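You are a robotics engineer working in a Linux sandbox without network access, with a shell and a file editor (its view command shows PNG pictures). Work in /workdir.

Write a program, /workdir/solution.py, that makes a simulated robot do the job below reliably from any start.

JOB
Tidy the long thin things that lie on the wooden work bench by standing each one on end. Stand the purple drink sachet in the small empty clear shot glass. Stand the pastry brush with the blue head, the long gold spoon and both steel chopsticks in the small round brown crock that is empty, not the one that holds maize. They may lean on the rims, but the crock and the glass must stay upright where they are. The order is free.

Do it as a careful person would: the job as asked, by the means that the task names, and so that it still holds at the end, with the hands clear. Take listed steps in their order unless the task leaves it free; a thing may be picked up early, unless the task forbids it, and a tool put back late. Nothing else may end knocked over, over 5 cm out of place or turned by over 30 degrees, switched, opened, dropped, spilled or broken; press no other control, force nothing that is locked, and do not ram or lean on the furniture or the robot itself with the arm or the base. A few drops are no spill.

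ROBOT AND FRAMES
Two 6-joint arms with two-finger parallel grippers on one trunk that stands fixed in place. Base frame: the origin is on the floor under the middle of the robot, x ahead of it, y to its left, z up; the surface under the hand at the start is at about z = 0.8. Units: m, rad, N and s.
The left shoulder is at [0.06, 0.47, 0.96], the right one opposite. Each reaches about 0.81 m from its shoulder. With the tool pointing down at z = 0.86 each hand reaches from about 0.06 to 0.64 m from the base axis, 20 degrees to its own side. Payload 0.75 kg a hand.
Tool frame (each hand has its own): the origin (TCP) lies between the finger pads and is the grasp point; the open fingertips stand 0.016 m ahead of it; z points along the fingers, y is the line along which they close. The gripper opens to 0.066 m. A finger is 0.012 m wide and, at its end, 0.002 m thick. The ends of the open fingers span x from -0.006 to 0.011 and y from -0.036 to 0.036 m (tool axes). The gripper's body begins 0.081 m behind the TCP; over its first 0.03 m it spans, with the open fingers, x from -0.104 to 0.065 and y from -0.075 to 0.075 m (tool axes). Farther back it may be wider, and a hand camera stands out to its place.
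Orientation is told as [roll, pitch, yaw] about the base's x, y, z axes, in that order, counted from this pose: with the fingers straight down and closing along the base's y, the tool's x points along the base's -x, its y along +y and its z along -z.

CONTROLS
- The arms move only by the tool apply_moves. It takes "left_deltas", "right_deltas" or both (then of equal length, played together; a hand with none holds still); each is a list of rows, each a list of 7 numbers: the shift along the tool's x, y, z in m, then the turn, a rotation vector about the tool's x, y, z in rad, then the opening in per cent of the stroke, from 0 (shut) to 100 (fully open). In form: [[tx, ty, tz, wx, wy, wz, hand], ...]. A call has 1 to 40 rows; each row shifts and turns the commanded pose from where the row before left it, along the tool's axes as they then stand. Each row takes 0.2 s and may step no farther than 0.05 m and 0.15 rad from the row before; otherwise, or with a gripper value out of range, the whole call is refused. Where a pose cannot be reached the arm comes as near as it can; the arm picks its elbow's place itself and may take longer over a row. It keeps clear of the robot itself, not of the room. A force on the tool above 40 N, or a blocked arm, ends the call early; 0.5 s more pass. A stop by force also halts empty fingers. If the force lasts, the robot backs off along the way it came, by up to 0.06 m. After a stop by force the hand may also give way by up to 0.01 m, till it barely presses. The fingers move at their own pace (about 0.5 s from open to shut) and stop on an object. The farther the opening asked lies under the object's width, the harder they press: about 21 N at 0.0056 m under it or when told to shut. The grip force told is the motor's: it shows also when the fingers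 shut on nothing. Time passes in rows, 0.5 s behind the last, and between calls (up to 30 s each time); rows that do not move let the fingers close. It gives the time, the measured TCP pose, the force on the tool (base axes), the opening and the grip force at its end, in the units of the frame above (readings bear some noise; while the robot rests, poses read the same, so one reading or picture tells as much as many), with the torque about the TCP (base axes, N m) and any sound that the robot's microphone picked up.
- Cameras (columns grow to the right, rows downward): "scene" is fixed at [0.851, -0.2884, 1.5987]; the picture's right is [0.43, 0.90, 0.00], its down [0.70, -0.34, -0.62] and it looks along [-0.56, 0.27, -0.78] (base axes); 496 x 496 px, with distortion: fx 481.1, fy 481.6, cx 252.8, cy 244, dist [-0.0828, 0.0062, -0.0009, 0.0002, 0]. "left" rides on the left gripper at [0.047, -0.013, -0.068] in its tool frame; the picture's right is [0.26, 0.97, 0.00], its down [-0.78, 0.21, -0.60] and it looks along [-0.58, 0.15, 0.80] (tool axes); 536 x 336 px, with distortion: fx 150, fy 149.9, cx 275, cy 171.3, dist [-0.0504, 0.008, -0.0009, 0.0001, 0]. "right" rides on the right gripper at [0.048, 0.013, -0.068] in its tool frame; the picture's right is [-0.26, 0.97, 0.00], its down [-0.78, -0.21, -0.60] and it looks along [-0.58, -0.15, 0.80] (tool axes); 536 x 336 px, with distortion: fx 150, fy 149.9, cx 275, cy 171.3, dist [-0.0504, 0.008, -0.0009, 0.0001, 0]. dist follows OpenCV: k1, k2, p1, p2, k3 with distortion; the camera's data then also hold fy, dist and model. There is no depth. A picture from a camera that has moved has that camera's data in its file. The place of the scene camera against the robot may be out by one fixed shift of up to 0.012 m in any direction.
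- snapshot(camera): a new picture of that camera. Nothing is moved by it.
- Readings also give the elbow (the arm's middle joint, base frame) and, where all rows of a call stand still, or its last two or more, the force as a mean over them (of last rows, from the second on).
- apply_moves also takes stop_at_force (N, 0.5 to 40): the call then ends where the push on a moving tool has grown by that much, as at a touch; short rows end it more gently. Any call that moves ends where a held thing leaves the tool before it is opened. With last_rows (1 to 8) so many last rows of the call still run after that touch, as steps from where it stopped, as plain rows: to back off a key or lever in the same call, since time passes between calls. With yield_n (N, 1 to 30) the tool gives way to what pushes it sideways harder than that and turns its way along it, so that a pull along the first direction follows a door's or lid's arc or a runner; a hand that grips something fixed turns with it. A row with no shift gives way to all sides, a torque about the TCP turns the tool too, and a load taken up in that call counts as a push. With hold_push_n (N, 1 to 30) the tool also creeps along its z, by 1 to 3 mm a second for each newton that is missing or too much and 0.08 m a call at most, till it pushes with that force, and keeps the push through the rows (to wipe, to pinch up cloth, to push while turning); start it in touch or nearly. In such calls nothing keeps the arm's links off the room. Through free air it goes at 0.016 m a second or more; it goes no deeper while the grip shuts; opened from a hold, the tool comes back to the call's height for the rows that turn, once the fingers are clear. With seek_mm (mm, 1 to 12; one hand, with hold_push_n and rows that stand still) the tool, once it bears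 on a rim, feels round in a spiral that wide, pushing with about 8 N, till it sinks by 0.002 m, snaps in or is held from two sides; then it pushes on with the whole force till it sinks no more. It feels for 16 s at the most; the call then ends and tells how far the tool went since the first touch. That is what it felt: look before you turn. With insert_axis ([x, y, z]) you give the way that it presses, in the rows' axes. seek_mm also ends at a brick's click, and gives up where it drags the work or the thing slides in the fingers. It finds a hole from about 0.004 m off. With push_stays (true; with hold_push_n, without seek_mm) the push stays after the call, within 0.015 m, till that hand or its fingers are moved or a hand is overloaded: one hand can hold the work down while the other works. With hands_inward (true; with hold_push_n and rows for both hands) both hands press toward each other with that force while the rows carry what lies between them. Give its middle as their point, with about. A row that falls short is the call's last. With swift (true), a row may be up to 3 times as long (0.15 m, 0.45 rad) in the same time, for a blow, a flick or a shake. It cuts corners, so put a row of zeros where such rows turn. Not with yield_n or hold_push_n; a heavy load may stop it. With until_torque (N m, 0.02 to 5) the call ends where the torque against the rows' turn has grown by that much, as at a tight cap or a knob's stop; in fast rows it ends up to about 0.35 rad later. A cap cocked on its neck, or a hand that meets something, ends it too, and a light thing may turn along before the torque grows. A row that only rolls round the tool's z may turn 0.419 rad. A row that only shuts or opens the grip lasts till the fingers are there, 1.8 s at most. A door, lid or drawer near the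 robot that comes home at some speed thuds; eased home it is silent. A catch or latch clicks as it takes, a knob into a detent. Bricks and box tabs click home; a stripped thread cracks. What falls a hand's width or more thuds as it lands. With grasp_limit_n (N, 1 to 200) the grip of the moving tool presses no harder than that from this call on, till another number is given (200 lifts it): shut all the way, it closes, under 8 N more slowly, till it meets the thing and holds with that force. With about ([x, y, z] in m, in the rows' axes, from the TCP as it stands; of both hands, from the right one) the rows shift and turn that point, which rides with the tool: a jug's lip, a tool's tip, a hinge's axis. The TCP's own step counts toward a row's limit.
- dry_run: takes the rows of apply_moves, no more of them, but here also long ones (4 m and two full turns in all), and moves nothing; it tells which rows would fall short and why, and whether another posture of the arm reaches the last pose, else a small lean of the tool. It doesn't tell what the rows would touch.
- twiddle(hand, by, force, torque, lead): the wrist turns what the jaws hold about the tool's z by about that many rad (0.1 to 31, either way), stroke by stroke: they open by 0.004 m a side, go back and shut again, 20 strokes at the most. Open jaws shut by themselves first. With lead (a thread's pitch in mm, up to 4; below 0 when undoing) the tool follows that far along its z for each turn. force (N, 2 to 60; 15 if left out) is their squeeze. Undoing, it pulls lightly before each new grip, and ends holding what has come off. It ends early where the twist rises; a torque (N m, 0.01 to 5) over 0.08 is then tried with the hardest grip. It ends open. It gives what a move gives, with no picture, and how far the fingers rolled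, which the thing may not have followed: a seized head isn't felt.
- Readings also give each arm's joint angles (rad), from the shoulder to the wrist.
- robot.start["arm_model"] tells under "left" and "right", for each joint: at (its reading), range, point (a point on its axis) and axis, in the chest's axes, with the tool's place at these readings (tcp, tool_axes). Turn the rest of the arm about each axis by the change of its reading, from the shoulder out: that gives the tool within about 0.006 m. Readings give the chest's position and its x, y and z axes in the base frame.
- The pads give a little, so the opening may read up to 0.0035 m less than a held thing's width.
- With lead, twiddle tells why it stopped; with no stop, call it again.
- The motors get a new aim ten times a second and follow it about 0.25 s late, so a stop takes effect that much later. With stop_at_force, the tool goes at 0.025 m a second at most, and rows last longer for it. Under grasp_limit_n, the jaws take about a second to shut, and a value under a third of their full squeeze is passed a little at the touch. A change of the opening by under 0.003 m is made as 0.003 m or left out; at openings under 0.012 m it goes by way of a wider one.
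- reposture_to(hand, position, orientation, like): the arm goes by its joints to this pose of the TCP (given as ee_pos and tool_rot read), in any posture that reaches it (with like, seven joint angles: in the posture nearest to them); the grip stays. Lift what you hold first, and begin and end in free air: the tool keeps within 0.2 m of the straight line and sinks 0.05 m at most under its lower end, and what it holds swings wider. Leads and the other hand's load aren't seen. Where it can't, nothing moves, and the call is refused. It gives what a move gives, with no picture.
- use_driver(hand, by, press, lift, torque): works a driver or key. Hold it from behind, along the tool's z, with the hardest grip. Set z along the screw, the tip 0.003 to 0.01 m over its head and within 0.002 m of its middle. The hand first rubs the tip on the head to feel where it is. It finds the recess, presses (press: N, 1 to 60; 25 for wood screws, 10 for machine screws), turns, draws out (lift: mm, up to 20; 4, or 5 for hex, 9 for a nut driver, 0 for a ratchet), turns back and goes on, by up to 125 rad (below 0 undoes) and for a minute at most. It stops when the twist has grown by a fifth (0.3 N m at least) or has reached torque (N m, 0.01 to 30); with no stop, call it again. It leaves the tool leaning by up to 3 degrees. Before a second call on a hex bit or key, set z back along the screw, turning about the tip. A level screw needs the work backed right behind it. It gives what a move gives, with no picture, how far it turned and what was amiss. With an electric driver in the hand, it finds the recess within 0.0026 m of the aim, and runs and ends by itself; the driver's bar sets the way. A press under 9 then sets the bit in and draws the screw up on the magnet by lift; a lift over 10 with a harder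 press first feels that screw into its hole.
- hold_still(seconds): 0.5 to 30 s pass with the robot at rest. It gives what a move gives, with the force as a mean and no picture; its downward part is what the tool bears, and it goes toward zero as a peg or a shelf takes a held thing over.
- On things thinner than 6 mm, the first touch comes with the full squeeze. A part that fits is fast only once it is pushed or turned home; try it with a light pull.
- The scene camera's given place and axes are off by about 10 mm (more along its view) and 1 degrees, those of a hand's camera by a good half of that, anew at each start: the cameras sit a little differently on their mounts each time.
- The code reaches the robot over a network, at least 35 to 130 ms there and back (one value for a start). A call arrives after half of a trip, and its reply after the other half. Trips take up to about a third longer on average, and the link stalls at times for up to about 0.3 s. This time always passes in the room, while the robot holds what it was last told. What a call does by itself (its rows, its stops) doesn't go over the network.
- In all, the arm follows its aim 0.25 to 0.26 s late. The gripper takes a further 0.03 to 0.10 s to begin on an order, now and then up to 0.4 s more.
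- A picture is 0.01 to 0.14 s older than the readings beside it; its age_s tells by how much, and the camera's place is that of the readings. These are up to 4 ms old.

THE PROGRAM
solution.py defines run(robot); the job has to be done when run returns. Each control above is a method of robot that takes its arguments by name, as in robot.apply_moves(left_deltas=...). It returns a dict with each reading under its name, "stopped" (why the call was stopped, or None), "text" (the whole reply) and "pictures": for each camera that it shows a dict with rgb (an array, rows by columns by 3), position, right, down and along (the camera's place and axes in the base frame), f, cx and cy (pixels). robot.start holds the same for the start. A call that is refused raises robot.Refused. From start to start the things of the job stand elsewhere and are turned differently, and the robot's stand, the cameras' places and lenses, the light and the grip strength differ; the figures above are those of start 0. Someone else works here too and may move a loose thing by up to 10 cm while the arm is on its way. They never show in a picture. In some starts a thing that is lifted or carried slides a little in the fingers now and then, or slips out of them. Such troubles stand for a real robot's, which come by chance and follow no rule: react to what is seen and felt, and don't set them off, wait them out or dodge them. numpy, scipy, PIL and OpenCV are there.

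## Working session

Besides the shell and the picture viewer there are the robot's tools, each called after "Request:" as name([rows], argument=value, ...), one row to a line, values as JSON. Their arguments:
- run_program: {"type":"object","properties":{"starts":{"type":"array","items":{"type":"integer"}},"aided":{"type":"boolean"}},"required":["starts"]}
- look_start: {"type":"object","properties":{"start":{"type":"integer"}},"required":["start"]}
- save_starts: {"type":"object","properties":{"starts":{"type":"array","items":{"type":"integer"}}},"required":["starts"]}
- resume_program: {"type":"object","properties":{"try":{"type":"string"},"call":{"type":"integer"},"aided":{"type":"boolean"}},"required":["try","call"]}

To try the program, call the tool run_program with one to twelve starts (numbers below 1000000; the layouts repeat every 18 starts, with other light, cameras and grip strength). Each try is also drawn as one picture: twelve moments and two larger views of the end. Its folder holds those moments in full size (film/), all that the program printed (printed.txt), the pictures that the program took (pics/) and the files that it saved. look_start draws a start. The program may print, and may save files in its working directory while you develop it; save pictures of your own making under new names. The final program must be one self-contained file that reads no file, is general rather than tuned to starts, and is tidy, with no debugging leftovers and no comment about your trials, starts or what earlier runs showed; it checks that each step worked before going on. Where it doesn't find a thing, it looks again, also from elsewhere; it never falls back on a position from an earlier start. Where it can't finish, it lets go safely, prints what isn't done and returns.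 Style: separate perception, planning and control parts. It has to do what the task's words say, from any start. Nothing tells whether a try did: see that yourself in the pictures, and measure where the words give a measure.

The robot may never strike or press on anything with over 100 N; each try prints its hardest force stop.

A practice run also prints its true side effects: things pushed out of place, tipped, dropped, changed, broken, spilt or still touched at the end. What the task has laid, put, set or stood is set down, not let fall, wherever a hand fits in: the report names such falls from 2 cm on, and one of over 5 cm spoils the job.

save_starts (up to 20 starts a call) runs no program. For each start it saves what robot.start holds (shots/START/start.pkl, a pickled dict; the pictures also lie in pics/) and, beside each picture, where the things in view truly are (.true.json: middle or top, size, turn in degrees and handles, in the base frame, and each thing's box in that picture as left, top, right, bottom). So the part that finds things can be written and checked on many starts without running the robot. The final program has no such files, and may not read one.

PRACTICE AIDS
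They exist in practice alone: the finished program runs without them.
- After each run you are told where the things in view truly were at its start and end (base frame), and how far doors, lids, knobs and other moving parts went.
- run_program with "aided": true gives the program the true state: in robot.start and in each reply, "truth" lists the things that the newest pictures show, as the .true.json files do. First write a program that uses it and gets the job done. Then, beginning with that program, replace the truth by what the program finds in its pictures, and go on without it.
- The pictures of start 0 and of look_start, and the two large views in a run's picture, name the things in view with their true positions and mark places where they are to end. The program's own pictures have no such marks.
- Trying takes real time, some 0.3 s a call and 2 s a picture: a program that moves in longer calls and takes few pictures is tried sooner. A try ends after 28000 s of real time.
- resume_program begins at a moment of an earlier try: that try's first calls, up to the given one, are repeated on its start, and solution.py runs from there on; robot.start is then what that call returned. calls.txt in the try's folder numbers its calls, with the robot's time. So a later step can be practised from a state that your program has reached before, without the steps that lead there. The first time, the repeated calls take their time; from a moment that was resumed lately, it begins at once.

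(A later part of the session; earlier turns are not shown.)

View /tmp/b.png

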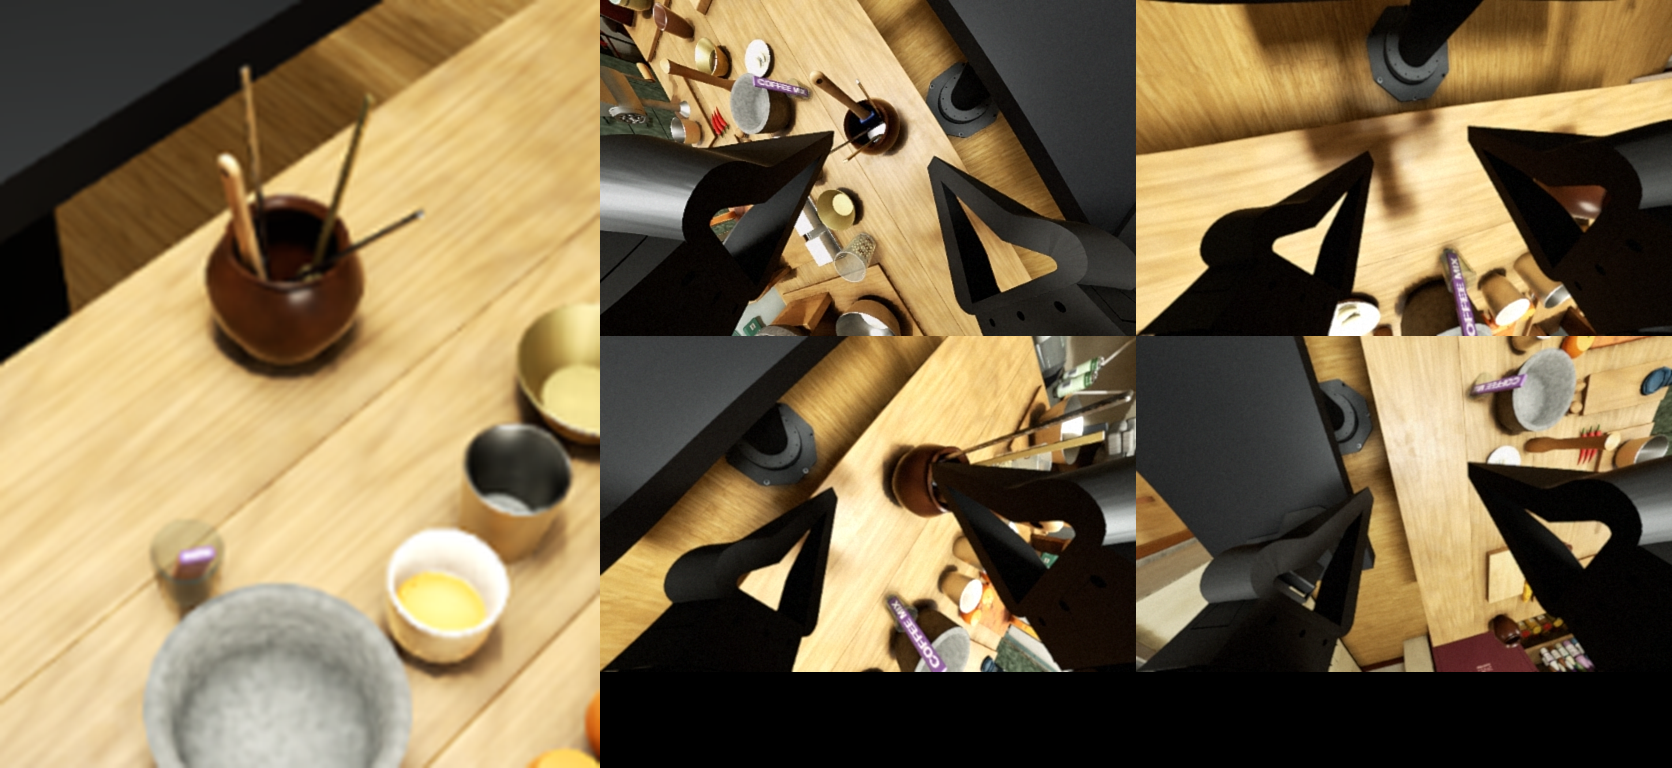

